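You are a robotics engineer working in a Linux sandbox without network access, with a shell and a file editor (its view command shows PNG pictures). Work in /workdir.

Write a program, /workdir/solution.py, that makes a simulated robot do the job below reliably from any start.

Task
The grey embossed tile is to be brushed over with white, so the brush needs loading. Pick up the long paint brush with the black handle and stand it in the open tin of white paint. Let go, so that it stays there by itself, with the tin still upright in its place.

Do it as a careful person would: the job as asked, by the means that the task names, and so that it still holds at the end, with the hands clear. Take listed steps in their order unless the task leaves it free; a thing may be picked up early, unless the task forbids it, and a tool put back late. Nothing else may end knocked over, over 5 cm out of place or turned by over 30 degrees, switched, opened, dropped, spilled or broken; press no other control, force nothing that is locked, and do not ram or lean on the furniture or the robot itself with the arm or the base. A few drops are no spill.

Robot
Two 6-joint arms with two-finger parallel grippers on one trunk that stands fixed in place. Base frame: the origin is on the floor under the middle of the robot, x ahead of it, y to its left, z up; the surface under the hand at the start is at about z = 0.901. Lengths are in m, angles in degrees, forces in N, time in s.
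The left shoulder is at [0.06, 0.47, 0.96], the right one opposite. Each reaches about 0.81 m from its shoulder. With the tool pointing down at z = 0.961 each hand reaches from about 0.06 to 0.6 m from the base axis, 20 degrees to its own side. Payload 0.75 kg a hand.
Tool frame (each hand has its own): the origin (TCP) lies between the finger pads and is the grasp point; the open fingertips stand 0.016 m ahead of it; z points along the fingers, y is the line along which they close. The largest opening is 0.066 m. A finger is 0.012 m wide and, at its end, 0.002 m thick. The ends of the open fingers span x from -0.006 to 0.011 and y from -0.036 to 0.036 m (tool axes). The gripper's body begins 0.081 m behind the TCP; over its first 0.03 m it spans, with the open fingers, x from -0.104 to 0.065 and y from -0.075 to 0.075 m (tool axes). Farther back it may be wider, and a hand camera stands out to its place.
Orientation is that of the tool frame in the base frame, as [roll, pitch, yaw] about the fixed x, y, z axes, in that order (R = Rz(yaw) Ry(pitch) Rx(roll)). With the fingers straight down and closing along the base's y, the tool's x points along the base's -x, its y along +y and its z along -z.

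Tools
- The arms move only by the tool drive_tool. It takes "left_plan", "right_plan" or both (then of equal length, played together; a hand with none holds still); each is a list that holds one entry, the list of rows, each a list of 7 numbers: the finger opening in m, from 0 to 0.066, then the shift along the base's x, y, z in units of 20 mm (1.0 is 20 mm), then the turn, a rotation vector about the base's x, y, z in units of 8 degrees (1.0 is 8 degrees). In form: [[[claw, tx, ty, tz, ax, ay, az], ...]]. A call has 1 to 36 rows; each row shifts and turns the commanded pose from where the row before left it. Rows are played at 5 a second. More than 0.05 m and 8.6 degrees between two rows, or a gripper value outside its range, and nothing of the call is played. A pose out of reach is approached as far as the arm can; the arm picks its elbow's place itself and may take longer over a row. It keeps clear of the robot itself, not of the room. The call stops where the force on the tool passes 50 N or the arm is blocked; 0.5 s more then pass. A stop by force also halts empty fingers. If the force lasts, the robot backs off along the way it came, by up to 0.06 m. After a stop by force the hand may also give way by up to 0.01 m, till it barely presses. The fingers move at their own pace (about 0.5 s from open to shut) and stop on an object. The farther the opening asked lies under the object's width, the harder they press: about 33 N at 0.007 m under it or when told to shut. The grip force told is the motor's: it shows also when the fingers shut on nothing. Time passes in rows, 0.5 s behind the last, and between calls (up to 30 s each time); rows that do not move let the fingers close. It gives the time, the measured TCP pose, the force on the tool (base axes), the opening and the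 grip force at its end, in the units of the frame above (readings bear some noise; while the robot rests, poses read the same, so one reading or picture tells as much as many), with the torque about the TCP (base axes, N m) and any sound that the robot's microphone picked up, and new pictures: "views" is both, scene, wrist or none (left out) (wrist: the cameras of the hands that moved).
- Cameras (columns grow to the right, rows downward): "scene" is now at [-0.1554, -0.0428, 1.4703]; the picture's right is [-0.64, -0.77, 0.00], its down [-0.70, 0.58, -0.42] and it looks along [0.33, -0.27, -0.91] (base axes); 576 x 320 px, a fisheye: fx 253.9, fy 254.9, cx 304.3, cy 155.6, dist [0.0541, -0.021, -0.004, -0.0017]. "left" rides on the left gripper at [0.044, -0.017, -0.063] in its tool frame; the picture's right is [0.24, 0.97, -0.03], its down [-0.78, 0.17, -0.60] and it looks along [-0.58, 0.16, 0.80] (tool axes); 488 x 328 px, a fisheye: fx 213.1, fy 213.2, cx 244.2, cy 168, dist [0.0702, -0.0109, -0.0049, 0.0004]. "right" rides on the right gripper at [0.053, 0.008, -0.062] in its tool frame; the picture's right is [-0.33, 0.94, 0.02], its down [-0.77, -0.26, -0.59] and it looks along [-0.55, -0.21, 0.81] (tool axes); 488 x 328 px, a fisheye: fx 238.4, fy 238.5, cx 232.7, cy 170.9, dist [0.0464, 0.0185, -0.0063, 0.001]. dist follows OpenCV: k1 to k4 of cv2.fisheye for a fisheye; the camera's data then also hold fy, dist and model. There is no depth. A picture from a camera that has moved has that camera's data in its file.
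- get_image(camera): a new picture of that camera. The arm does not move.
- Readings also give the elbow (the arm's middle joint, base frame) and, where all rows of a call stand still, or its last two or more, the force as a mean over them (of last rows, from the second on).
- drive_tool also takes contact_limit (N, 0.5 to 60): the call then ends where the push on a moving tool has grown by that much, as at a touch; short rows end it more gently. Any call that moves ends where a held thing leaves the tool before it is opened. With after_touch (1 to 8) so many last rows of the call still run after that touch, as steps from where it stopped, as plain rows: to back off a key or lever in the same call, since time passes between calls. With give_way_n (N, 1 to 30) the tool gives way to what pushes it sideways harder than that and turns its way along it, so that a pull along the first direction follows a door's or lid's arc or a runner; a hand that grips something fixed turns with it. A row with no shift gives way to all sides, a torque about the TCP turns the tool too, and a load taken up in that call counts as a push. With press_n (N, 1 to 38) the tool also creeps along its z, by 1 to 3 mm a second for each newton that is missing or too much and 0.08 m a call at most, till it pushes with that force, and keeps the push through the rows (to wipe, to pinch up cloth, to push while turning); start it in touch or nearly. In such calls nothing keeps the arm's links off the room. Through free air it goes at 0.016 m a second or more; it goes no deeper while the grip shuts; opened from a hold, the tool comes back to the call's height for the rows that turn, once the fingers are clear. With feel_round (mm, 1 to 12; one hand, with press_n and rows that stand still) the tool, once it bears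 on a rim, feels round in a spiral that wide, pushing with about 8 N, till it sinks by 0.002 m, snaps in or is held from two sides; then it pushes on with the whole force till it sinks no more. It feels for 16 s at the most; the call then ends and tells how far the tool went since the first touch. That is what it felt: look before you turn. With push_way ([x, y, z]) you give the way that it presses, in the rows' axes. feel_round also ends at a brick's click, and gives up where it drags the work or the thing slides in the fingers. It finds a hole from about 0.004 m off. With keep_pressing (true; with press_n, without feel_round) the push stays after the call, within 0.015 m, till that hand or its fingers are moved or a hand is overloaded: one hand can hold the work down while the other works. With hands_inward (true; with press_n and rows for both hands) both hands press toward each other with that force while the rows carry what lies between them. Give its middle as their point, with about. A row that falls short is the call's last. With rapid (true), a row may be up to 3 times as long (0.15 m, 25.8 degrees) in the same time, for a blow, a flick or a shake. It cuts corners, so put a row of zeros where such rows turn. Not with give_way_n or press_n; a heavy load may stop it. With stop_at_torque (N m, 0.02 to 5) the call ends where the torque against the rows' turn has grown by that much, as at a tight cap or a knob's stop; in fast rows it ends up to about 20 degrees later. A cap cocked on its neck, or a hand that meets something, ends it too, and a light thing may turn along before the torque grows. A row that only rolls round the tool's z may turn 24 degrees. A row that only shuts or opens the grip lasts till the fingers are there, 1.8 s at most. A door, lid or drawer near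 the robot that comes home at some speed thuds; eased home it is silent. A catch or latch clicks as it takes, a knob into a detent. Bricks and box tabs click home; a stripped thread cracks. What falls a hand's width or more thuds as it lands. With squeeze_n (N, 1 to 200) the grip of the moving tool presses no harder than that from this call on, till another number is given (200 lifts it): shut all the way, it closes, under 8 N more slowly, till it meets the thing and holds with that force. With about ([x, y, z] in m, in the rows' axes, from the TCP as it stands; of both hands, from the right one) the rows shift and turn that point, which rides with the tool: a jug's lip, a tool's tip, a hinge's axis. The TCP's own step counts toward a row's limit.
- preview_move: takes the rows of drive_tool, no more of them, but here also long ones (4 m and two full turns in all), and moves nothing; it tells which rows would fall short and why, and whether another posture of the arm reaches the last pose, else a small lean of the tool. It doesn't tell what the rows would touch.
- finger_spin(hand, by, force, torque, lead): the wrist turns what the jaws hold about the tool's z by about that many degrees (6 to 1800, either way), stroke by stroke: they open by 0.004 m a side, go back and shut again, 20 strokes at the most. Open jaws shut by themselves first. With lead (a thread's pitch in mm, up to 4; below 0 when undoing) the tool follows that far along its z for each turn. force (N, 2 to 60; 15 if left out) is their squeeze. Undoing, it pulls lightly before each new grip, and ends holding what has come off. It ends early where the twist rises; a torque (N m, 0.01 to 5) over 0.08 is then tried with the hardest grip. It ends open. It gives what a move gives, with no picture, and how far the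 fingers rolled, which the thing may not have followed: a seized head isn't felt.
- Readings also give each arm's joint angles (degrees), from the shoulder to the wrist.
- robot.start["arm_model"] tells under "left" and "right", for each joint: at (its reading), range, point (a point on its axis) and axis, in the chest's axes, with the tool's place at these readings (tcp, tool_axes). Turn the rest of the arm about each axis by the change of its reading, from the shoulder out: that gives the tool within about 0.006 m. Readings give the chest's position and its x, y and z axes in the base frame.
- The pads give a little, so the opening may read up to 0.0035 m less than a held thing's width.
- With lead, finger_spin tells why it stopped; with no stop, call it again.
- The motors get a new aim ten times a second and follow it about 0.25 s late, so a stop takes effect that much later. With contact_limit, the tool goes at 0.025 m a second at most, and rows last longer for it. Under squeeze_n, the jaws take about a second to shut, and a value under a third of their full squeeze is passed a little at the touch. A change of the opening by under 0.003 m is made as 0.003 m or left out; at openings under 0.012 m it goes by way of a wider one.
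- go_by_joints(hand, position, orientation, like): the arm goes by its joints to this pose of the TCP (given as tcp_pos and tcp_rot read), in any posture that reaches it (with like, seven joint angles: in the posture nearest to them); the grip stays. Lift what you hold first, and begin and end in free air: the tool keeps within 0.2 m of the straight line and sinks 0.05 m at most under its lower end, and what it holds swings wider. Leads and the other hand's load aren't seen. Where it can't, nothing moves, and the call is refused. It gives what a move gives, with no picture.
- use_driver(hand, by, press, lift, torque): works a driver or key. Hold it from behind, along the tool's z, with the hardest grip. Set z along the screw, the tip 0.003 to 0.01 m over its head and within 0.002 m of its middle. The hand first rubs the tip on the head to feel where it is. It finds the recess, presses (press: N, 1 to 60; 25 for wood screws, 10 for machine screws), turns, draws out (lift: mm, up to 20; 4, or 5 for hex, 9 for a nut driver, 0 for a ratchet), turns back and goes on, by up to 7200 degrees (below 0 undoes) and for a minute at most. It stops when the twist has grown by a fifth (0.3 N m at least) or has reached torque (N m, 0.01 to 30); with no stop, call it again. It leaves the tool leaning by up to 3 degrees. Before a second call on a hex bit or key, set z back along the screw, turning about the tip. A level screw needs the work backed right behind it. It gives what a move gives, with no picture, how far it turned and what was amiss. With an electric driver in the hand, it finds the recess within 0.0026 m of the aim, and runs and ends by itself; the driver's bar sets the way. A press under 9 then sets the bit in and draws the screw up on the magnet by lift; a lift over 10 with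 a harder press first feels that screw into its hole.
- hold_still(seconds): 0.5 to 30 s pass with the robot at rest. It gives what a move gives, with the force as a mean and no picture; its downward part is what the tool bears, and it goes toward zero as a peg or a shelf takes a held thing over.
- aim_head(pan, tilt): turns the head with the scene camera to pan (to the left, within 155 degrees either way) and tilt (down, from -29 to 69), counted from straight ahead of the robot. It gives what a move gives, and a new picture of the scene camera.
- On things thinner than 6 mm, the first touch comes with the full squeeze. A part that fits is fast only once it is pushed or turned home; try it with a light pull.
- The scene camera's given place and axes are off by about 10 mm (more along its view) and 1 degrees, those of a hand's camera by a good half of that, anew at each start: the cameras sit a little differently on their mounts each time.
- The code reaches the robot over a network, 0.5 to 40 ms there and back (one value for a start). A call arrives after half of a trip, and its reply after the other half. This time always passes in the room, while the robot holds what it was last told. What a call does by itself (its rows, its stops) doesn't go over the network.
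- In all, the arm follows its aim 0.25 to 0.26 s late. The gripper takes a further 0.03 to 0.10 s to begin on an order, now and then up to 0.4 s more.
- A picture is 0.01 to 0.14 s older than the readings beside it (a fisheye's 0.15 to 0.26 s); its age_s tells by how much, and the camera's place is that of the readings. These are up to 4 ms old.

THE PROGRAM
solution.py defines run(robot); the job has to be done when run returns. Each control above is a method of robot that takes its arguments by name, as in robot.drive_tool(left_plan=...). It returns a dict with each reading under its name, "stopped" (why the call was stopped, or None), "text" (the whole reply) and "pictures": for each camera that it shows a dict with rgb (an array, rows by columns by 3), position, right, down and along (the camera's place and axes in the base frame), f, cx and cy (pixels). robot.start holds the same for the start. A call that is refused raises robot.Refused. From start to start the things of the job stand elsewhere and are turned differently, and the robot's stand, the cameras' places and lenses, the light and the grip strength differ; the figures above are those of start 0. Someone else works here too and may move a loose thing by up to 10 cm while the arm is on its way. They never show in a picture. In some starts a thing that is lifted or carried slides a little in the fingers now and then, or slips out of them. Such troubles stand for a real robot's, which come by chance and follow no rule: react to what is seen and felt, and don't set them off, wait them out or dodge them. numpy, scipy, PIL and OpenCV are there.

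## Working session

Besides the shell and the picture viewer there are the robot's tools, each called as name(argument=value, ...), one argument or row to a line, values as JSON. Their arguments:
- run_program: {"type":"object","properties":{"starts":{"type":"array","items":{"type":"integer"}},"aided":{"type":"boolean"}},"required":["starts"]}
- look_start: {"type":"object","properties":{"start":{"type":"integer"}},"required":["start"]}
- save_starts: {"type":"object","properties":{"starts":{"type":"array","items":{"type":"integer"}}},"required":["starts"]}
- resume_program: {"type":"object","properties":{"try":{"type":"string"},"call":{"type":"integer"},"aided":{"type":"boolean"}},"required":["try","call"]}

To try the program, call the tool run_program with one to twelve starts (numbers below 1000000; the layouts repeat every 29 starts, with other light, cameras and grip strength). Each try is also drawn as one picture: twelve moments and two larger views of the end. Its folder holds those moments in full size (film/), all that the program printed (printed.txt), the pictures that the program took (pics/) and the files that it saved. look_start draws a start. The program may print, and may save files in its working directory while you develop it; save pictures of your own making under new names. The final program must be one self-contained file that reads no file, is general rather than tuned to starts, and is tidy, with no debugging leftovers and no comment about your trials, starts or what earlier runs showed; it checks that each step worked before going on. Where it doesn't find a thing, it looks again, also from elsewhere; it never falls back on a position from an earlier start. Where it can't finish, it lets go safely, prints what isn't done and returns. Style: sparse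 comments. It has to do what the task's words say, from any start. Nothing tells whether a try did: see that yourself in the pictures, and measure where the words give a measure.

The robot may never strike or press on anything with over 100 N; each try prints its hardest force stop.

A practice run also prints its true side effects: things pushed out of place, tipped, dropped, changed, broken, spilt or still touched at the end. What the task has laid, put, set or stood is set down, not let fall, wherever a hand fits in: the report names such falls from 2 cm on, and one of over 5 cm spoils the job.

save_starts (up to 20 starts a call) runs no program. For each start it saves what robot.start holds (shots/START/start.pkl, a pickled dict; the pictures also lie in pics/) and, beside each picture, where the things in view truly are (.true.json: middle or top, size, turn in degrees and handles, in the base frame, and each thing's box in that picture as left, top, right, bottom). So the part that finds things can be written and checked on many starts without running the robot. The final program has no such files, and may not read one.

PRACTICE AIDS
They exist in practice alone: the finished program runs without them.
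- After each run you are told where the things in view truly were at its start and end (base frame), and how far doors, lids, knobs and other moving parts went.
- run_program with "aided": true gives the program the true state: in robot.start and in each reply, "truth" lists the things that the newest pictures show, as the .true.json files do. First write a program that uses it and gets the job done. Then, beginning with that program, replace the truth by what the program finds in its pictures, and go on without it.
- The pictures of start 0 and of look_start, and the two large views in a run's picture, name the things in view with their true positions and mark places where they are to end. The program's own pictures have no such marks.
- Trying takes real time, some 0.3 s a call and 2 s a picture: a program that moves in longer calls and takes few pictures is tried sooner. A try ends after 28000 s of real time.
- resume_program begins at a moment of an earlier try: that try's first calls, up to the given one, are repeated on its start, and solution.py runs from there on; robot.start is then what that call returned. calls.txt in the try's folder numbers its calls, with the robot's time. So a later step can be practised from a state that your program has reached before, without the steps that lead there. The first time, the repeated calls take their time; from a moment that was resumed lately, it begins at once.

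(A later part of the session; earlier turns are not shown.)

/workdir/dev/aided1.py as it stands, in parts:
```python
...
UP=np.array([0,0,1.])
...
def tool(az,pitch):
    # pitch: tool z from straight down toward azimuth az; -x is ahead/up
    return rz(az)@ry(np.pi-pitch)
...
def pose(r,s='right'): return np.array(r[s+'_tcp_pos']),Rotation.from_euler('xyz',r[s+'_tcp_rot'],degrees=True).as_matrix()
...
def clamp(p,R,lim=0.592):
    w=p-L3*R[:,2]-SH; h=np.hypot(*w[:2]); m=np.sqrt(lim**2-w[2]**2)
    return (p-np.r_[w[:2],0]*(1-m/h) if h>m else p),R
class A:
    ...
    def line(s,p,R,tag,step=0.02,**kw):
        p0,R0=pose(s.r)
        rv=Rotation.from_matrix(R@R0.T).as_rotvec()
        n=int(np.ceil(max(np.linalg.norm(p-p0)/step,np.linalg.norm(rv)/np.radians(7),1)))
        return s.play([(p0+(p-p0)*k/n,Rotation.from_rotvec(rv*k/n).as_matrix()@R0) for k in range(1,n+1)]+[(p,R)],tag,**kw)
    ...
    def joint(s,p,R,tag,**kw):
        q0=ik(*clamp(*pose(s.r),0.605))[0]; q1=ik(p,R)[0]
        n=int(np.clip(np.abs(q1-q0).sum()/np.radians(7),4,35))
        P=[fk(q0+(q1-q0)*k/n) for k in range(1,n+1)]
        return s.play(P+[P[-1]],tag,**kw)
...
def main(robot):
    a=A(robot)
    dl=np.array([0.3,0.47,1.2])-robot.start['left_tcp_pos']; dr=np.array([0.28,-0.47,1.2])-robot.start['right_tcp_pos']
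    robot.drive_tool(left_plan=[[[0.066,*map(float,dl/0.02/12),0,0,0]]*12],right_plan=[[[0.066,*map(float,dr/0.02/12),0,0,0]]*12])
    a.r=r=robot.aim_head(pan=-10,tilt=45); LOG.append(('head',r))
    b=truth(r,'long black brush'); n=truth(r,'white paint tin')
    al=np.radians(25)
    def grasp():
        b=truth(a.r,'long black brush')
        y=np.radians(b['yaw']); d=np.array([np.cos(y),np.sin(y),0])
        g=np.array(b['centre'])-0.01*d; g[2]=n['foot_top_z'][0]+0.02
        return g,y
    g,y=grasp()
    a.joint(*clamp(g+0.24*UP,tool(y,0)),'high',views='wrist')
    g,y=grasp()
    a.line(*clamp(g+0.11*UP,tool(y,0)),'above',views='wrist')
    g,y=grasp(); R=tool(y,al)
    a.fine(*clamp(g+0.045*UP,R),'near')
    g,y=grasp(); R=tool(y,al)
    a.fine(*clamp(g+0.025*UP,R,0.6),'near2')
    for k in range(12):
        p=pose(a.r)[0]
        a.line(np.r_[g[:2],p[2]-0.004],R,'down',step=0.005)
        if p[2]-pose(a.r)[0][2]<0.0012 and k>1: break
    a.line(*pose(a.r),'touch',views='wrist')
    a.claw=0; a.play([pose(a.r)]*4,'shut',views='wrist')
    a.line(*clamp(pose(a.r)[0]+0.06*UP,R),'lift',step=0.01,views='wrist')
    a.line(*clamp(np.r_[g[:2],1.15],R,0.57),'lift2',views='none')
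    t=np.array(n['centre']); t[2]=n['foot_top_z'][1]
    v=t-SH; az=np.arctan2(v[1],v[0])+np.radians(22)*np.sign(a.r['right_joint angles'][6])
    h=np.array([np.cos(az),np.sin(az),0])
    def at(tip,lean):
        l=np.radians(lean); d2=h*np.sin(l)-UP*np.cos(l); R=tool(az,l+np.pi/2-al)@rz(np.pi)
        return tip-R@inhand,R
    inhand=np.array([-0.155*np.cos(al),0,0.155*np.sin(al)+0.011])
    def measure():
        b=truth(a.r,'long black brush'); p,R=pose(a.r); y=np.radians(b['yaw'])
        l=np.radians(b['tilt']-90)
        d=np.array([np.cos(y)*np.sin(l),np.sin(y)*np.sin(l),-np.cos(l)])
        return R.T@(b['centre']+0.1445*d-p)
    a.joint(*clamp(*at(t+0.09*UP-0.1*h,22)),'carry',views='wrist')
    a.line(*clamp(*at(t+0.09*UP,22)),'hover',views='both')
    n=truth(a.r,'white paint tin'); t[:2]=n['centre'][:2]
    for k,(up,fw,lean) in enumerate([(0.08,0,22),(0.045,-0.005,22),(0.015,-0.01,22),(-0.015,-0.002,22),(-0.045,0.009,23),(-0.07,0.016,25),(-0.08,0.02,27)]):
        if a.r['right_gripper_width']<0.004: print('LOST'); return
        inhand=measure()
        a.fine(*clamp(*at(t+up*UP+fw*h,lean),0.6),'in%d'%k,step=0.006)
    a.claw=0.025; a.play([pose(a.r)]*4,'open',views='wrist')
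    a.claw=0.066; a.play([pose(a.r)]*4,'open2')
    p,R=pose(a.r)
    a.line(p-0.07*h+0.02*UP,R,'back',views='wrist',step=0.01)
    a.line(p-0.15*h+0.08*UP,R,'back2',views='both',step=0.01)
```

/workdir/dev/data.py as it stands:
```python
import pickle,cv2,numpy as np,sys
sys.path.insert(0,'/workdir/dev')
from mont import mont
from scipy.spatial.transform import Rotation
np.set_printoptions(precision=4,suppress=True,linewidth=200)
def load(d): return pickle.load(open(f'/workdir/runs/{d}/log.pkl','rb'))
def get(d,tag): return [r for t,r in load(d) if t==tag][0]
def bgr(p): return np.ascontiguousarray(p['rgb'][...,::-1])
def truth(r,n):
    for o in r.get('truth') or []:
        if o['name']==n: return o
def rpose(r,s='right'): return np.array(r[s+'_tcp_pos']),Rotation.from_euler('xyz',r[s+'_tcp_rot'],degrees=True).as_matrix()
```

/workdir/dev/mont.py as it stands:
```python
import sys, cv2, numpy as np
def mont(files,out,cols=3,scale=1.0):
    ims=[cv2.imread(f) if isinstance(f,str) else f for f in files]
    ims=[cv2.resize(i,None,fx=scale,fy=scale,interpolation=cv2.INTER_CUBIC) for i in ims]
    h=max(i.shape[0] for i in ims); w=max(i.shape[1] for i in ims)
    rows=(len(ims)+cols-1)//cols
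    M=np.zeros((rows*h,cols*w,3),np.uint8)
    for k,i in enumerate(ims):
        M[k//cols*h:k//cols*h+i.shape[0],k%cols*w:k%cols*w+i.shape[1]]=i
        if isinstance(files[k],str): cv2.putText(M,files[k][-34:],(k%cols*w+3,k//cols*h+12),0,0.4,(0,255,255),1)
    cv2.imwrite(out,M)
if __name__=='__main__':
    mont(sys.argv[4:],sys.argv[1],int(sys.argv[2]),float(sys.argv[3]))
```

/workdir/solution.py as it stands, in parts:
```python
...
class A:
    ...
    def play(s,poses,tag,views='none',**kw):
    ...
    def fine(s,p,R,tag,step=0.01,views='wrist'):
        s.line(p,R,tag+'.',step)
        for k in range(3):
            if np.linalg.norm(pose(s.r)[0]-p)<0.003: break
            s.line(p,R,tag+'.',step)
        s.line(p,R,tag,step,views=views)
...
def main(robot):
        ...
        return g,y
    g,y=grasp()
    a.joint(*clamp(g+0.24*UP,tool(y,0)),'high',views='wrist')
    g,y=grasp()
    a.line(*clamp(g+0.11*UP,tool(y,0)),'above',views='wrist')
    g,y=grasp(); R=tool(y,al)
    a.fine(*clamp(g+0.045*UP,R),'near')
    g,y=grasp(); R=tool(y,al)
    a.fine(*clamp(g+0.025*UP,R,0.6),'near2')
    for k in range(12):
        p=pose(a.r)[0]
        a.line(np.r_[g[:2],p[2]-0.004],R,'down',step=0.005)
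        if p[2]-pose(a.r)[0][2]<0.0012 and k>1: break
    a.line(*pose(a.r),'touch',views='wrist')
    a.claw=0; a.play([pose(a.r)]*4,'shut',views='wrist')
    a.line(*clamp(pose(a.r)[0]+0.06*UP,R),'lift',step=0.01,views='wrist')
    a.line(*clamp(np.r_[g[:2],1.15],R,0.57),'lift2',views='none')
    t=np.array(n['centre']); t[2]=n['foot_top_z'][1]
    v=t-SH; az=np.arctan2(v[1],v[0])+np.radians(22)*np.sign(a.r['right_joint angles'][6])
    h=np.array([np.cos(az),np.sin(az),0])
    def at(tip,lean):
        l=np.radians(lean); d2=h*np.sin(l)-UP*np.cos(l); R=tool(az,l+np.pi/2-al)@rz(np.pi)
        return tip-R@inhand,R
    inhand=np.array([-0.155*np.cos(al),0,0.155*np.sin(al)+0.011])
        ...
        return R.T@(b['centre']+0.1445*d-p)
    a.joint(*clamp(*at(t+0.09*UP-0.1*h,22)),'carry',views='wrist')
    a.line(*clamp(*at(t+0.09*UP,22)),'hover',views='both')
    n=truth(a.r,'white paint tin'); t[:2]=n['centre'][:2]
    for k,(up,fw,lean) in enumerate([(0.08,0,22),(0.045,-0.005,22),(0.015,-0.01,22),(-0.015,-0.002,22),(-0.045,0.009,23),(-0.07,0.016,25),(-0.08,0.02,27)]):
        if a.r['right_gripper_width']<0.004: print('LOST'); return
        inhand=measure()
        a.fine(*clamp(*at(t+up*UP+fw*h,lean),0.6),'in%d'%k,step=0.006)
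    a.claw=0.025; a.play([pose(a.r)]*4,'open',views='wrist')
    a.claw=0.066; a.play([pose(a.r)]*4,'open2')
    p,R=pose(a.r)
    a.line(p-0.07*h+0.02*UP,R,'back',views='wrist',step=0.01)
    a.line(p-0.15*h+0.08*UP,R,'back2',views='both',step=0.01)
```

View /tmp/m1.png

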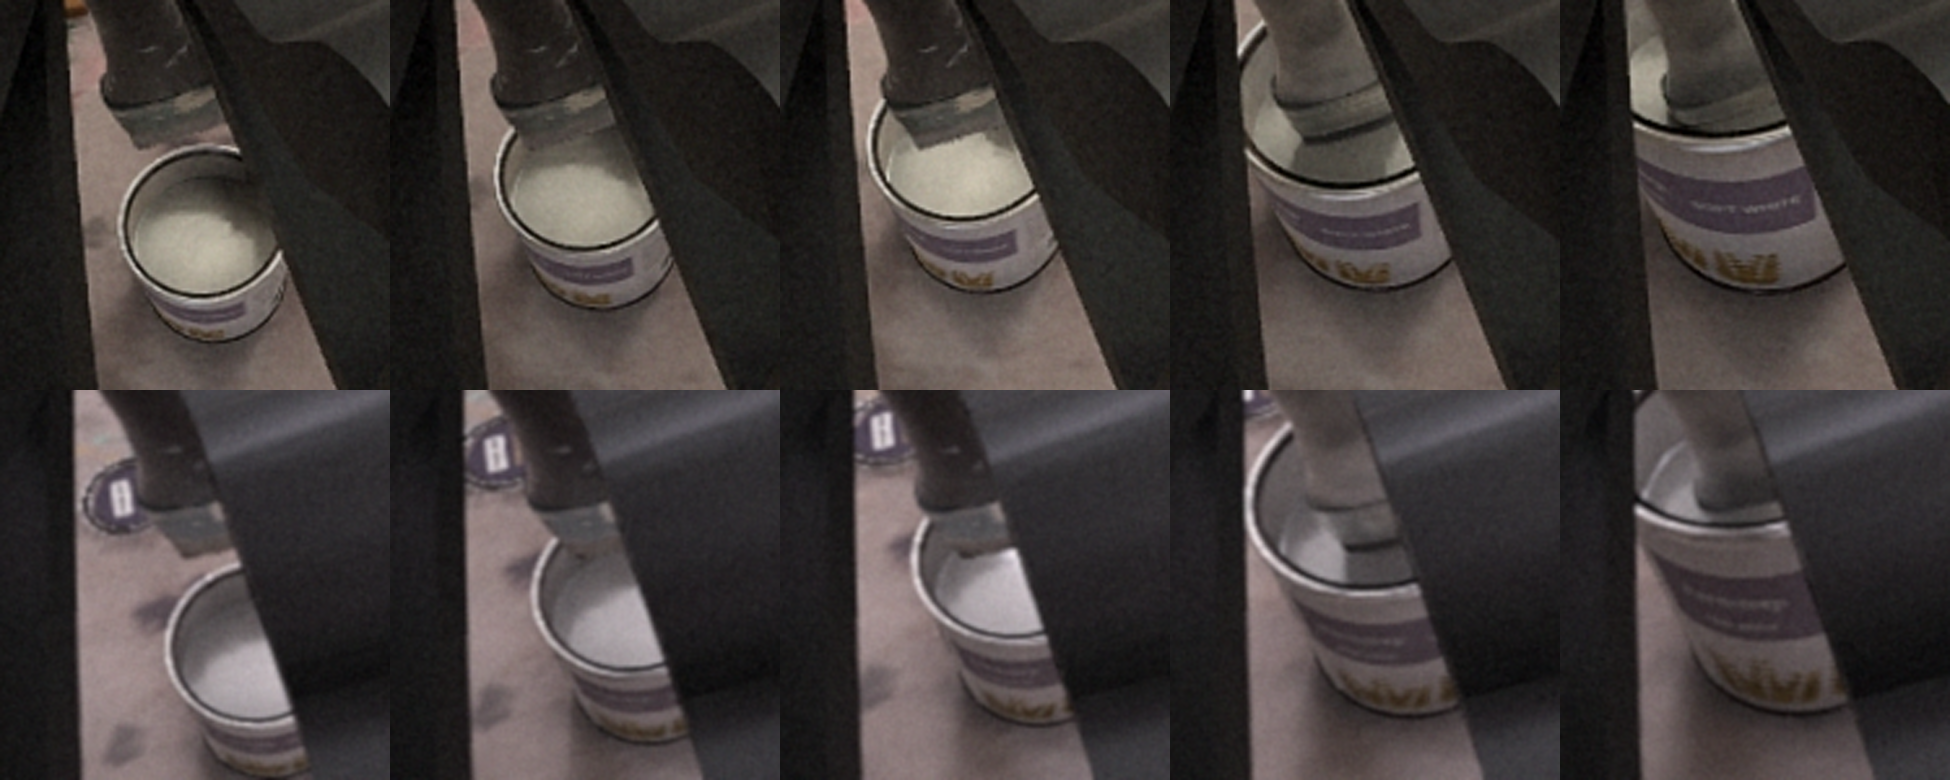

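View /tmp/m2.png

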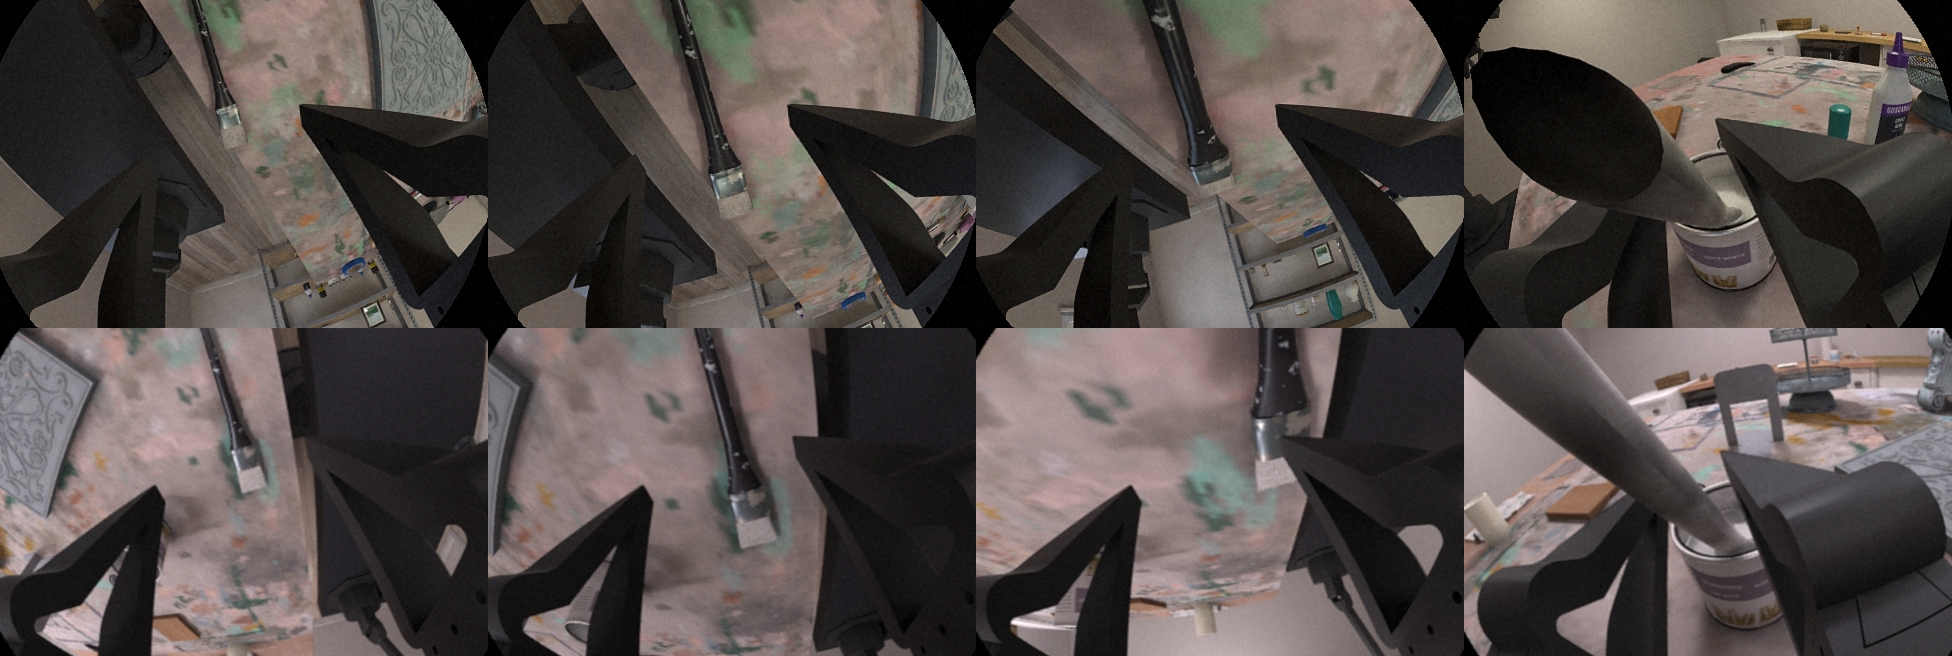

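```bash
cd /workdir; python3 - <<'E'
s=open('dev/aided1.py').read()
s=s.replace("LOG=[]\n","LOG=[]\nOUT=open('out.txt','w')\nimport builtins\ndef print(*a): builtins.print(*a,file=OUT,flush=True)\n")
s=s.replace("al=np.radians(25)","al=np.radians(27)").replace("-0.01*d;","-0.025*d;").replace("0.155","0.17")
old=s[s.index("    for k in range(12):"):s.index("    a.claw=0; a.play")]
new='''    fs=[]; over=0
    for k in range(25):
        p=pose(a.r)[0]
        a.line(np.r_[g[:2],p[2]-0.0025],R,'down',step=0.005)
        went=p[2]-pose(a.r)[0][2]; f=a.r['right_ft_force'][2]
        over=over+0.0025-went if went<0.0012 else 0
        if k>2 and (over>0.004 or f>np.median(fs)+8): break
        fs.append(f)
    for k in range(12):
        p,R1=pose(a.r)
        a.line(p+0.003*UP,R1,'ease')
        if pose(a.r)[0][2]>p[2]+0.0005: break
    a.line(*pose(a.r),'touch',views='wrist')
'''
s=s.replace(old,new)
s=s.replace("    a.joint(*clamp(g+0.24*UP,tool(y,0)),'high',views='wrist')","    a.joint(*clamp(g+0.24*UP-0.1*np.array([np.cos(y),np.sin(y),0]),tool(y,0)),'high',views='wrist')")
s=s.replace("a.line(*clamp(*at(t+0.09*UP,22)),'hover',views='both')","a.line(*clamp(*at(t+0.085*UP+0.03*np.cross(h,UP),22)),'hover',views='both')")
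s=s.replace("(-0.045,0.009,23),(-0.07,0.016,25),(-0.08,0.02,27)","(-0.045,0.011,25),(-0.07,0.021,29),(-0.085,0.027,32)")
s=s.replace("    a.line(p-0.07*h+0.02*UP,R,'back',views='wrist',step=0.01)\n    a.line(p-0.15*h+0.08*UP,R,'back2',views='both',step=0.01)","    a.line(p-0.08*h+0.03*UP,R,'back',step=0.01)\n    a.line(p-0.16*h+0.08*UP,R,'back2',views='both',step=0.01)\n    a.line(p-0.2*h+0.12*UP+0.1*np.cross(h,UP)*-np.sign(a.r['right_joint angles'][6]),R,'back3',views='both',step=0.02)")
open('solution.py','w').write(s); open('dev/aided2.py','w').write(s)
E
```

```text
(no output)
```

run_program(
  starts=[1,3,4,6,7,8,9,10,12,16,17,27],
  aided=true,
)

```text
start 1: the program ran to its end; ended at 42 s after 22 calls; force stops 0; side effects: brush was dragged, not carried; picture: runs/005_start1/film.png
truly, at the start (base frame, m): long black brush middle [0.345, -0.261, 0.916], turned 106.0 degrees; white paint tin middle [0.571, -0.104, 0.955], turned -97.0 degrees; two-tier stand middle [1.229, -0.385, 1.058], turned 158.0 degrees; pillar candle middle [0.686, 0.512, 0.964], turned -52.0 degrees
truly, at the end (base frame, m): long black brush middle [0.32, -0.357, 0.916], turned 107.0 degrees; white paint tin middle [0.571, -0.104, 0.955], turned -97.0 degrees; two-tier stand middle [1.229, -0.385, 1.058], turned 158.0 degrees; glue bottle middle [0.757, -0.141, 0.996], turned -127.0 degrees; white paint lid middle [0.737, 0.017, 0.91], turned -97.0 degrees

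start 3: the program ran to its end; ended at 95 s after 67 calls; force stops 0; side effects: none; picture: runs/005_start3/film.png
truly, at the start (base frame, m): long black brush middle [0.374, -0.322, 0.909], turned 65.0 degrees; white paint tin middle [0.579, -0.026, 0.948], turned -89.0 degrees; two-tier stand middle [1.168, -0.202, 1.051], turned 177.0 degrees; pillar candle middle [0.589, 0.515, 0.957], turned -84.0 degrees; lid middle [0.498, -0.548, 1.027], turned -14.0 degrees; stoneware jar middle [0.498, -0.548, 0.962], turned -14.0 degrees
truly, at the end (base frame, m): long black brush middle [0.532, -0.045, 1.023], turned 20.0 degrees; white paint tin middle [0.579, -0.026, 0.948], turned -89.0 degrees; two-tier stand middle [1.168, -0.202, 1.051], turned 177.0 degrees; pillar candle middle [0.589, 0.515, 0.957], turned -84.0 degrees; lid middle [0.498, -0.548, 1.027], turned -14.0 degrees; lid middle [0.726, -0.101, 1.074], turned -35.0 degrees; stoneware jar middle [0.498, -0.548, 0.962], turned -14.0 degrees; spray can middle [0.726, -0.101, 0.991], turned -35.0 degrees

start 4: the program ran to its end; ended at 50 s after 33 calls; force stops 0; side effects: none; picture: runs/005_start4/film.png
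truly, at the start (base frame, m): long black brush middle [0.307, -0.247, 0.899], turned 86.0 degrees; white paint tin middle [0.522, -0.067, 0.938], turned -92.0 degrees; two-tier stand middle [1.067, -0.249, 1.041], turned 58.0 degrees; pillar candle middle [0.554, 0.512, 0.953], turned -90.0 degrees; wooden plaque middle [0.594, 0.315, 0.9], turned -42.0 degrees
truly, at the end (base frame, m): long black brush middle [0.302, -0.25, 0.899], turned 84.0 degrees; white paint tin middle [0.522, -0.067, 0.938], turned -92.0 degrees; two-tier stand middle [1.067, -0.249, 1.041], turned 58.0 degrees; glue bottle middle [0.672, -0.152, 0.979], turned -127.0 degrees; pillar candle middle [0.554, 0.512, 0.953], turned -90.0 degrees; lid middle [0.823, -0.082, 1.017], turned -4.0 degrees; white paint lid middle [0.677, 0.067, 0.893], turned -92.0 degrees; wooden plaque middle [0.594, 0.315, 0.9], turned -42.0 degrees

start 6: the program ran to its end; ended at 93 s after 60 calls; force stops 0; side effects: none; picture: runs/005_start6/film.png
truly, at the start (base frame, m): long black brush middle [0.425, -0.266, 0.902], turned -52.0 degrees; white paint tin middle [0.569, 0.041, 0.941], turned -86.0 degrees; two-tier stand middle [1.158, 0.033, 1.044], turned -94.0 degrees; pillar candle middle [0.569, 0.646, 0.954], turned -35.0 degrees; wooden plaque middle [0.581, 0.416, 0.903], turned -83.0 degrees; lid middle [0.458, -0.58, 1.02], turned 13.0 degrees
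truly, at the end (base frame, m): long black brush middle [0.55, -0.007, 1.016], turned 68.0 degrees; white paint tin middle [0.569, 0.041, 0.941], turned -86.0 degrees; two-tier stand middle [1.158, 0.033, 1.044], turned -94.0 degrees; pillar candle middle [0.569, 0.646, 0.954], turned -35.0 degrees; wooden plaque middle [0.581, 0.416, 0.903], turned -83.0 degrees; lid middle [0.458, -0.58, 1.02], turned 13.0 degrees

start 7: the program ran to its end; ended at 87 s after 55 calls; force stops 0; side effects: none; picture: runs/005_start7/film.png
truly, at the start (base frame, m): long black brush middle [0.452, -0.194, 0.9], turned -51.0 degrees; white paint tin middle [0.572, 0.088, 0.939], turned -84.0 degrees; two-tier stand middle [1.115, -0.005, 1.042], turned 89.0 degrees
truly, at the end (base frame, m): long black brush middle [0.557, 0.039, 1.014], turned 72.0 degrees; white paint tin middle [0.572, 0.088, 0.939], turned -84.0 degrees; two-tier stand middle [1.115, -0.005, 1.042], turned 89.0 degrees; pillar candle middle [0.525, 0.692, 0.955], turned -138.0 degrees; wooden plaque middle [0.579, 0.453, 0.901], turned -36.0 degrees

start 8: the program ran to its end; ended at 43 s after 22 calls; force stops 0; side effects: none; picture: runs/005_start8/film.png
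truly, at the start (base frame, m): long black brush middle [0.442, -0.145, 0.903], turned -106.0 degrees; white paint tin middle [0.588, 0.015, 0.943], turned -85.0 degrees; two-tier stand middle [1.254, -0.162, 1.046], turned -89.0 degrees; pillar candle middle [0.588, 0.55, 0.955], turned -54.0 degrees
truly, at the end (base frame, m): long black brush middle [0.44, -0.145, 0.903], turned -105.0 degrees; white paint tin middle [0.588, 0.015, 0.943], turned -85.0 degrees; two-tier stand middle [1.254, -0.162, 1.046], turned -89.0 degrees; glue bottle middle [0.759, -0.022, 0.983], turned 179.0 degrees; pillar candle middle [0.588, 0.55, 0.955], turned -54.0 degrees; glue stick middle [0.619, 0.216, 0.944], turned 78.0 degrees; embossed tin tile middle [0.765, -0.293, 0.907], turned -29.0 degrees

start 9: the program ran to its end; ended at 93 s after 65 calls; force stops 0; side effects: none; picture: runs/005_start9/film.png
truly, at the start (base frame, m): long black brush middle [0.424, -0.257, 0.915], turned 45.0 degrees; white paint tin middle [0.586, -0.02, 0.955], turned -83.0 degrees; two-tier stand middle [1.251, -0.055, 1.058], turned 49.0 degrees; pillar candle middle [0.569, 0.529, 0.966], turned -102.0 degrees; wooden plaque middle [0.605, 0.329, 0.917], turned -96.0 degrees
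truly, at the end (base frame, m): long black brush middle [0.537, -0.036, 1.029], turned 18.0 degrees; white paint tin middle [0.586, -0.02, 0.955], turned -83.0 degrees; two-tier stand middle [1.251, -0.055, 1.058], turned 49.0 degrees; pillar candle middle [0.569, 0.529, 0.966], turned -102.0 degrees; wooden plaque middle [0.605, 0.329, 0.917], turned -96.0 degrees

start 10: the program ran to its end; ended at 71 s after 41 calls; force stops 0; side effects: none; picture: runs/005_start10/film.png
truly, at the start (base frame, m): long black brush middle [0.449, -0.051, 0.898], turned 134.0 degrees; white paint tin middle [0.576, 0.028, 0.937], turned -85.0 degrees; two-tier stand middle [1.193, 0.039, 1.04], turned 64.0 degrees; glue stick middle [0.611, 0.243, 0.939], turned 51.0 degrees
truly, at the end (base frame, m): long black brush middle [0.531, 0.013, 1.016], turned 19.0 degrees; white paint tin middle [0.585, 0.031, 0.937], turned -85.0 degrees; two-tier stand middle [1.193, 0.039, 1.04], turned 64.0 degrees; glue stick middle [0.611, 0.243, 0.939], turned 51.0 degrees; white paint lid middle [0.712, 0.181, 0.892], turned -85.0 degrees; pillar candle middle [0.532, 0.616, 0.954], turned -131.0 degrees; embossed tin tile middle [0.78, -0.263, 0.901], turned -31.0 degrees; bookend middle [0.857, 0.082, 0.973], turned -145.0 degrees

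start 12: the program ran to its end; ended at 59 s after 36 calls; force stops 0; side effects: none; picture: runs/005_start12/film.png
truly, at the start (base frame, m): long black brush middle [0.371, -0.225, 0.901], turned 132.0 degrees; white paint tin middle [0.558, 0.038, 0.94], turned -84.0 degrees; two-tier stand middle [1.129, -0.053, 1.043], turned -172.0 degrees; lid middle [0.547, -0.428, 1.083], turned 9.0 degrees; pillar candle middle [0.574, 0.614, 0.956], turned -31.0 degrees; wooden plaque middle [0.566, 0.389, 0.902], turned -113.0 degrees; furniture polish can middle [0.547, -0.428, 0.991], turned 9.0 degrees
truly, at the end (base frame, m): long black brush middle [0.443, -0.28, 0.901], turned 131.0 degrees; white paint tin middle [0.558, 0.038, 0.94], turned -84.0 degrees; two-tier stand middle [1.129, -0.053, 1.043], turned -172.0 degrees; kitchen roll middle [0.73, 0.052, 1.008], turned -109.0 degrees; pillar candle middle [0.574, 0.614, 0.956], turned -31.0 degrees; lid middle [0.547, -0.428, 1.083], turned 9.0 degrees; wooden plaque middle [0.566, 0.389, 0.902], turned -113.0 degrees; lid middle [0.897, 0.034, 1.066], turned 178.0 degrees

start 16: the program ran to its end; ended at 123 s after 70 calls; force stops 6, the hardest at 51 N; side effects: none; picture: runs/005_start16/film.png
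truly, at the start (base frame, m): long black brush middle [0.486, -0.117, 0.899], turned 112.0 degrees; white paint tin middle [0.667, 0.087, 0.938], turned -97.0 degrees; two-tier stand middle [1.299, -0.068, 1.041], turned 27.0 degrees; lid middle [0.535, -0.438, 1.064], turned 42.0 degrees; spray can middle [0.535, -0.438, 0.98], turned 42.0 degrees
truly, at the end (base frame, m): long black brush middle [0.576, 0.052, 0.96], turned 22.0 degrees; white paint tin middle [0.673, 0.091, 0.938], turned -97.0 degrees; two-tier stand middle [1.299, -0.068, 1.041], turned 27.0 degrees; lid middle [0.535, -0.438, 1.064], turned 42.0 degrees; spray can middle [0.535, -0.438, 0.98], turned 42.0 degrees

start 17: the program ran to its end; ended at 59 s after 39 calls; force stops 0; side effects: none; picture: runs/005_start17/film.png
truly, at the start (base frame, m): long black brush middle [0.431, -0.085, 0.905], turned 107.0 degrees; white paint tin middle [0.557, 0.019, 0.945], turned -85.0 degrees; two-tier stand middle [1.229, -0.105, 1.048], turned 72.0 degrees; lid middle [0.676, -0.061, 1.07], turned 69.0 degrees
truly, at the end (base frame, m): long black brush middle [0.433, -0.088, 0.905], turned 108.0 degrees; white paint tin middle [0.557, 0.019, 0.945], turned -85.0 degrees; two-tier stand middle [1.229, -0.105, 1.048], turned 72.0 degrees; lid middle [0.676, -0.061, 1.07], turned 69.0 degrees; spray can middle [0.676, -0.061, 0.987], turned 69.0 degrees; pillar candle middle [0.531, 0.644, 0.953], turned -31.0 degrees; kitchen roll middle [0.78, 0.054, 1.013], turned 63.0 degrees

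start 27: the program ran to its end; ended at 88 s after 59 calls; force stops 0; side effects: none; picture: runs/005_start27/film.png
truly, at the start (base frame, m): long black brush middle [0.462, -0.254, 0.904], turned 67.0 degrees; white paint tin middle [0.579, -0.011, 0.944], turned -96.0 degrees; two-tier stand middle [1.265, -0.173, 1.047], turned -104.0 degrees
truly, at the end (base frame, m): long black brush middle [0.528, -0.022, 1.02], turned 14.0 degrees; white paint tin middle [0.579, -0.011, 0.944], turned -97.0 degrees; two-tier stand middle [1.265, -0.173, 1.047], turned -104.0 degrees; glue stick middle [0.67, -0.142, 0.945], turned 58.0 degrees
```

```bash
cd /workdir; cat > /tmp/a.py <<'E'
import sys; sys.path.insert(0,'dev')
from data import *
for s in (1,3,4,6,7,8,9,10,12,16,17,27):
    L=load(f'005_start{s}'); z0=truth(L[0][1],'white paint tin')['foot_top_z'][0]
    o=[]
    for t,r in L:
        if t in('near2','down','ease'): o.append(f"{t[0]}{(r['right_tcp_pos'][2]-z0)*1000:.1f}/{r['right_ft_force'][2]:.0f}")
    print(s,' '.join(o))
    print('     ',' '.join(f"{t}:{r['right_gripper_width']*1000:.1f}" for t,r in L if t in('shut','lift','lift2','carry','hover','in0','in2','in4','in6')))
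E
python3 /tmp/a.py; grep -v '^in.\.' runs/005_start16/out.txt | tail -24 | cut -c1-190
```

```text
1 n45.4/-1 d43.8/0 d41.7/2 d41.7/2 d41.8/4 e41.7/-2 e42.0/-6 e43.8/-7
      shut:0.0 lift:0.0 lift2:0.0 carry:0.0 hover:0.0
3 n44.9/-2 d43.7/0 d45.0/6 d40.7/4 d39.1/5 d38.0/8 d35.6/6 d33.7/7 d30.1/7 d27.7/6 d25.3/7 d22.1/7 d20.2/8 d20.2/10 d20.2/16 e20.2/7 e20.0/1 e20.2/-3 e20.7/-5 e21.0/-7 e21.5/-10 e24.0/-10
      shut:12.4 lift:12.4 lift2:12.4 carry:12.2 hover:12.2 in0:12.2 in2:12.2 in4:12.2 in6:12.2
4 n43.3/5 d41.3/7 d39.2/8 d37.1/7 d34.3/7 d31.4/8 d29.1/8 d25.9/5 d24.6/7 d21.6/6 d20.6/8 d19.6/14 d19.3/22 e19.3/16 e19.5/4 e19.4/-2 e19.7/-5 e20.2/-8
      shut:12.6 lift:0.0 lift2:0.0 carry:0.0 hover:0.0
6 n44.3/2 d42.8/4 d40.8/6 d38.6/5 d34.1/3 d31.3/3 d29.2/4 d26.9/6 d25.7/4 d24.0/5 d22.9/4 d22.9/8 d22.8/13 e22.8/10 e22.9/5 e23.3/0 e24.0/-1
      shut:12.8 lift:12.8 lift2:12.8 carry:12.8 hover:12.8 in0:12.8 in2:12.8 in4:12.8 in6:12.9
7 n43.2/2 d42.2/6 d39.3/4 d38.4/5 d35.6/6 d33.4/7 d31.3/7 d26.7/5 d25.8/6 d24.2/6 d22.3/7 d19.3/6 d19.2/9 d18.9/17 e18.9/8 e19.0/3 e18.9/-2 e20.3/-2
      shut:12.6 lift:12.6 lift2:12.6 carry:12.3 hover:12.3 in0:12.3 in2:12.3 in4:12.6 in6:12.6
8 n45.8/-5 d44.5/-3 d44.3/-2 d38.6/2 d42.3/0 e42.3/-0 e43.7/-0
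      shut:0.0 lift:0.0 lift2:0.0 carry:0.0 hover:0.0
9 n41.5/-0 d40.1/6 d38.7/6 d37.0/8 d33.7/6 d33.6/8 d32.4/6 d28.7/8 d25.9/8 d22.9/8 d20.2/8 d17.4/8 d15.8/6 d15.7/12 d15.6/20 e15.5/12 e15.5/5 e15.6/-2 e15.9/-5 e15.9/-5 e16.1/-8 e16.9/-8
      shut:12.6 lift:12.6 lift2:12.6 carry:12.6 hover:12.6 in0:12.6 in2:12.6 in4:12.4 in6:12.4
10 n45.5/-5 d34.3/0 d23.1/5 d23.0/4 d23.1/2 e23.1/-4 e26.2/-4
      shut:12.5 lift:12.5 lift2:12.5 carry:12.5 hover:12.5 in0:12.5 in2:12.5 in4:12.5
12 n45.6/-2 d44.1/3 d42.6/1 d39.1/4 d38.8/5 d33.0/-2 d32.7/5 d28.8/5 d26.3/5 d24.3/4 d22.5/3 d20.1/4 d17.9/4 d14.6/3 d12.5/5 d9.7/5 d9.4/9 d9.3/11 e9.4/9 e9.4/3 e10.6/-1
      shut:12.6 lift:0.0 lift2:0.0 carry:0.0 hover:0.0
16 n46.3/-4 d51.5/-4 d51.0/-2 d54.4/-2 d52.4/-4 d48.4/4 d44.5/5 d40.7/4 d39.4/4 d37.7/4 d36.1/4 d35.9/0 d31.8/-1 d30.4/-1 d29.0/4 d26.4/5 d24.2/5 d23.0/11 d23.1/14 e23.1/9 e23.1/5 e23.1/-2 e25.3/-3
      shut:12.9 lift:12.6 lift2:12.4 carry:12.6 hover:12.6 in0:12.6 in2:12.6 in4:12.6 in6:12.4
17 n45.6/-4 d45.5/2 d43.7/2 d41.4/6 d39.7/7 d38.0/6 d35.4/6 d32.8/6 d30.2/7 d27.8/6 d26.2/7 d21.4/6 d20.2/12 d20.0/12 d20.0/13 e20.0/9 e20.0/4 e20.2/-1 e19.8/-2 e19.9/-4 e20.4/-6 e21.7/-7
      shut:12.8 lift:0.0 lift2:0.0 carry:0.0 hover:0.0
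27 n43.1/2 d41.0/3 d39.2/7 d36.5/7 d34.4/7 d33.3/6 d28.6/2 d28.1/5 d25.0/7 d22.8/6 d22.7/10 d22.6/15 e22.6/10 e22.8/4 e22.9/-1 e23.2/-4 e23.4/-5 e23.4/-6 e23.9/-8
      shut:12.4 lift:12.4 lift2:12.4 carry:12.4 hover:12.4 in0:12.4 in2:12.4 in4:12.4 in6:12.7
hover 6 t 60.1 z 1.2267 err [-1.  -0.9 -1.9] [-0.1  0.2  0.2] F [-16.2, -19.5, -7.8] w 0.0126 32.7 [50.1, 37.0, 0.0, 37.2, -56.6, 35.8, -126.3] 
    brush [0.6, 0.019, 1.22] 21.0 137 [1.114, 1.325] in tool [-0.0041 -0.0127  0.0292] tin [0.667, 0.087, 0.938]
in0 2 t 67.1 z 1.1723 err [-0.5  0.2  2.5] [ 0.2 -0.3 -0. ] F [15.5, 23.3, 1.7] w 0.0126 32.9 [55.1, 35.4, 0.0, 51.1, -77.0, 35.5, -102.7] 
    brush [0.566, 0.05, 1.164] 22.0 137 [1.058, 1.269] in tool [-0.006  -0.0136  0.0282] tin [0.667, 0.087, 0.938]
in1 3 t 73.5 z 1.1394 err [ 0.8 -0.   1.8] [ 0.2 -0.2 -0.1] F [-8.7, -12.0, -0.5] w 0.0126 33.0 [54.9, 34.4, 0.0, 59.0, -86.7, 34.4, -90.7] 
    brush [0.565, 0.046, 1.13] 22.0 136 [1.023, 1.236] in tool [-0.0072 -0.014   0.0276] tin [0.667, 0.087, 0.938]
in2 2 t 76.2 z 1.1103 err [-0.8  0.6 -0.2] [ 0.2 -0.   0.1] F [3.0, 2.4, 3.7] w 0.0126 32.5 [55.2, 34.4, 0.0, 64.5, -94.5, 34.6, -81.2] 
    brush [0.561, 0.046, 1.1] 22.0 136 [0.993, 1.207] in tool [-0.008  -0.0145  0.0279] tin [0.667, 0.087, 0.938]
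in3 2 t 80.0 z 1.0778 err [ 0.5 -0.9 -3.2] [-0.4  0.2 -0. ] F [-10.3, -14.0, -1.4] w 0.0126 33.1 [54.5, 37.2, 0.0, 65.7, -99.7, 34.4, -75.1] 
    brush [0.569, 0.047, 1.066] 21.0 135 [0.958, 1.174] in tool [-0.0092 -0.0149  0.0279] tin [0.667, 0.087, 0.938]
in4 2 t 84.1 z 1.0453 err [ 1.2 -1.4 -1. ] [-0.2  0.  -0.2] F [2.6, -0.1, 3.0] w 0.0126 32.8 [54.0, 41.3, 0.0, 66.8, -112.0, 36.8, -62.0] 
    brush [0.579, 0.05, 1.036] 21.0 144 [0.943, 1.128] in tool [-0.0082 -0.0144  0.0287] tin [0.667, 0.087, 0.938]
in5 4 t 91.7 z 1.0134 err [-0.9  0.7 14.8] [ 0.8 -0.7  0.3] F [-0.4, 0.5, 0.5] w 0.0124 33.0 [54.6, 44.4, 0.0, 71.2, -126.2, 43.5, -46.3] stopped in row 4 (right hand):
    brush [0.574, 0.053, 1.013] 22.0 166 [0.971, 1.054] in tool [-0.0022 -0.0157  0.0322] tin [0.673, 0.091, 0.938]
in6 19 t 112.4 z 1.0323 err [ -4.7   1.4 102.9] [ 5.9 -7.3 -0.1] F [-1.3, -1.3, -0.4] w 0.0124 33.5 [55.7, 44.3, 0.0, 75.4, -136.5, 55.6, -35.0] stopped in row 18 (right hand)
    brush [0.555, 0.045, 1.038] 22.0 175 [1.019, 1.056] in tool [-0.0027 -0.0155  0.0312] tin [0.673, 0.091, 0.938]
open 4 t 113.9 z 1.0324 err [-0.1  0.   0.1] [0. 0. 0.] F [4.5, 6.1, 0.9] w 0.0255 0.1 [55.7, 44.3, 0.0, 75.4, -136.6, 55.6, -34.9] 
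    brush [0.573, 0.052, 1.006] 22.0 169 [0.97, 1.042] in tool [-0.0385 -0.014   0.0424] tin [0.673, 0.091, 0.938]
open2 4 t 115.5 z 1.0325 err [-0.1  0.2  0.1] [ 0.  -0.1  0.1] F [1.1, 1.8, 1.0] w 0.0655 0.0 [55.7, 44.3, 0.0, 75.4, -136.7, 55.6, -34.9] 
back 10 t 118.0 z 1.0504 err [  3.    1.7 -12.1] [-0.9  0.4 -0.1] F [10.3, 14.4, -6.3] w 0.0655 0.1 [61.3, 32.2, 0.0, 94.1, -134.0, 63.0, -34.3] 
back2 12 t 121.0 z 1.1196 err [-0.4  3.2  7.1] [ 0.1 -0.2  0.3] F [7.8, 14.3, -3.2] w 0.0655 0.0 [69.4, 16.4, 0.0, 105.9, -126.7, 66.1, -41.3] 
    brush [0.576, 0.052, 0.96] 22.0 152 [0.886, 1.034] in tool [-0.2071 -0.0006  0.1668] tin [0.673, 0.091, 0.938]
back3 7 t 123.0 z 1.1627 err [-0.9 -2.7 10.2] [ 0.9 -0.1 -0.3] F [4.6, 12.6, -2.0] w 0.0655 0.1 [62.3, -5.0, 0.0, 125.3, -131.1, 60.7, -38.3] 
    brush [0.576, 0.052, 0.96] 22.0 152 [0.886, 1.034] in tool [-0.2668 -0.1031  0.1945] tin [0.673, 0.091, 0.938]
```

```bash
cd /workdir; cat > /tmp/a.py <<'E'
import sys; sys.path.insert(0,'dev')
from data import *
def g(im): return (255*(im/255.)**0.55).astype(np.uint8)
ims=[g(bgr(get(d,t)['pictures']['right'])[40:300,140:380]) for t in ('touch','shut') for d in ('004_start2','005_start3','005_start4','005_start12','005_start17','005_start16') ]
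mont(ims,'/tmp/m2.png',6,1.35)
for d in ('004_start0','004_start2','004_start5','005_start3','005_start6','005_start7','005_start9','005_start10','005_start27','005_start4','005_start12','005_start17','005_start16'):
    print(d,[(t,truth(r,'long black brush')['tilt'],truth(r,'long black brush')['foot_top_z'],r['right_finger_force']) for t,r in load(d) if t in('touch','shut','lift','carry') and truth(r,'long black brush')])
print(get('005_start4','lift')['text'][-500:]);print(get('005_start12','lift')['stopped']);print(get('005_start17','lift')['stopped'])
E
python3 /tmp/a.py
```

```text
004_start0 [('touch', 3, [0.9, 0.917], 0.0), ('shut', 3, [0.9, 0.918], 33.0), ('lift', 1, [0.937, 0.958], 33.3), ('carry', 109, [1.075, 1.356], 33.3)]
004_start2 [('touch', 3, [0.893, 0.91], 0.1), ('shut', 1, [0.893, 0.909], 33.0), ('lift', 3, [0.922, 0.95], 33.1), ('carry', 110, [1.066, 1.343], 32.9)]
004_start5 [('touch', 3, [0.891, 0.908], 0.3), ('shut', 3, [0.891, 0.908], 1.1), ('lift', 4, [0.94, 0.96], 33.1), ('carry', 111, [1.076, 1.353], 32.8)]
005_start3 [('touch', 3, [0.9, 0.917], 0.1), ('shut', 4, [0.901, 0.919], 32.8), ('lift', 6, [0.955, 0.979], 33.0), ('carry', 112, [1.076, 1.351], 33.1)]
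005_start6 [('touch', 3, [0.893, 0.91], 0.0), ('shut', 5, [0.892, 0.912], 33.3), ('lift', 4, [0.935, 0.955], 32.3), ('carry', 108, [1.068, 1.35], 33.2)]
005_start7 [('touch', 3, [0.891, 0.908], 0.1), ('shut', 3, [0.891, 0.908], 30.2), ('lift', 4, [0.932, 0.953], 30.0), ('carry', 110, [1.06, 1.338], 29.9)]
005_start9 [('touch', 3, [0.907, 0.924], 0.0), ('shut', 2, [0.907, 0.924], 30.0), ('lift', 3, [0.959, 0.984], 30.0), ('carry', 108, [1.082, 1.362], 30.0)]
005_start10 [('touch', 3, [0.889, 0.906], 0.0), ('shut', 1, [0.889, 0.908], 33.4), ('lift', 18, [0.884, 0.991], 33.0), ('carry', 132, [1.108, 1.335], 32.8)]
005_start27 [('touch', 3, [0.896, 0.913], 0.1), ('shut', 1, [0.896, 0.913], 32.9), ('lift', 0, [0.951, 0.967], 32.9), ('carry', 107, [1.062, 1.346], 32.6)]
005_start4 [('touch', 3, [0.89, 0.907], 0.0), ('shut', 4, [0.89, 0.908], 32.8), ('lift', 3, [0.89, 0.907], 25.8), ('carry', 3, [0.89, 0.907], 25.4)]
005_start12 [('touch', 3, [0.892, 0.909], 0.0), ('shut', 1, [0.891, 0.91], 33.3), ('lift', 3, [0.892, 0.909], 23.1), ('carry', 3, [0.892, 0.909], 23.0)]
005_start17 [('touch', 3, [0.897, 0.914], 0.1), ('shut', 4, [0.896, 0.914], 32.8), ('lift', 3, [0.897, 0.914], 25.6), ('carry', 3, [0.897, 0.914], 25.7)]
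005_start16 [('touch', 3, [0.89, 0.907], 0.0), ('shut', 3, [0.89, 0.907], 32.9), ('lift', 16, [0.885, 0.982], 32.7), ('carry', 135, [1.126, 1.344], 33.4)]
2]
right_wrist_torque: [-0.03, -0.09, -0.05]
right_gripper_width: 0.0
right_finger_force: 25.8
right_joint angles: [24.3, -12.5, 0.0, 129.1, 29.3, 54.7, -76.9]
right_elbow: [0.054, -0.4733, 1.266]
right joints allow a turn about the tool's z of: [250.0, -90.0]
chest position: [0.0001, -0.0001, 0.9601]
chest axes: [[1.0, 0.0, 0.0], [0.0, 1.0, 0.0], [0.0, 0.0, 1.0]]
head pan, tilt: [-10.0, 45.0]
stopped in row 6 (right hand): the held thing left the tool; the commanded pose is now the measured one
stopped in row 8 (right hand): the held thing left the tool; the commanded pose is now the measured one
stopped in row 8 (right hand): the held thing left the tool; the commanded pose is now the measured one
```

View /tmp/m2.png

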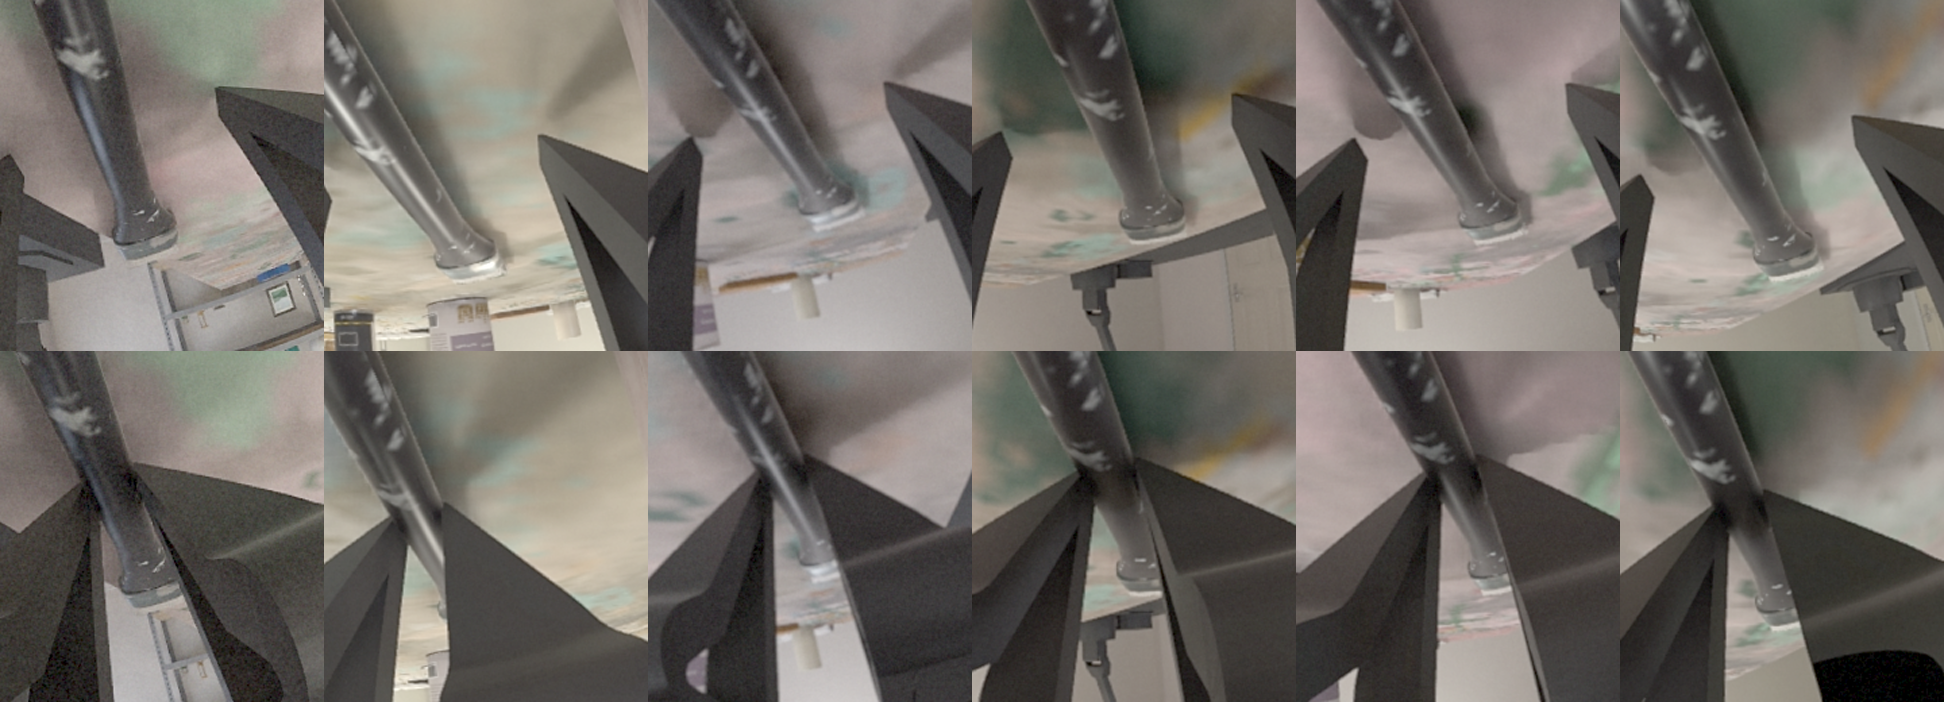

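```bash
cd /workdir; python3 - <<'E'
s=open('dev/aided2.py').read()
s=s.replace("al=np.radians(27)","al=np.radians(23)").replace("-0.025*d;","-0.01*d;").replace("0.17*","0.155*")
old=s[s.index("    fs=[]; over=0"):s.index("    a.line(*clamp(pose(a.r)[0]+0.06*UP")]
new='''    a.play([pose(a.r)]*3,'touch',press_n=2,push_way=[0,0,-1],views='wrist'); print(a.r['text'].split('head pan')[1])
    a.claw=0; a.play([pose(a.r)]*4,'shut',views='wrist')
'''
s=s.replace(old,new)
s=s.replace("    a.fine(*clamp(g+0.025*UP,R,0.6),'near2')","    a.claw=0.04; a.fine(*clamp(g+0.022*UP,R,0.6),'near2',views='none')")
s=s.replace("(0.08,0,22),(0.045,-0.005,22),(0.015,-0.01,22),(-0.015,-0.002,22),(-0.045,0.011,25),(-0.07,0.021,29),(-0.085,0.027,32)","(0.045,-0.005,23),(0.015,-0.005,23),(-0.015,0.003,23),(-0.05,0.012,23),(-0.085,0.022,23)")
s=s.replace("a.line(*clamp(*at(t+0.085*UP+0.03*np.cross(h,UP),22)),'hover',views='both')","a.line(*clamp(*at(t+0.07*UP-0.03*h+0.03*np.cross(h,UP),23)),'hover',views='both')")
s=s.replace("'back2',views='both'","'back2',views='none'").replace("'open',views='wrist'","'open'")
open('solution.py','w').write(s); open('dev/aided3.py','w').write(s)
E
```

```text
(no output)
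```

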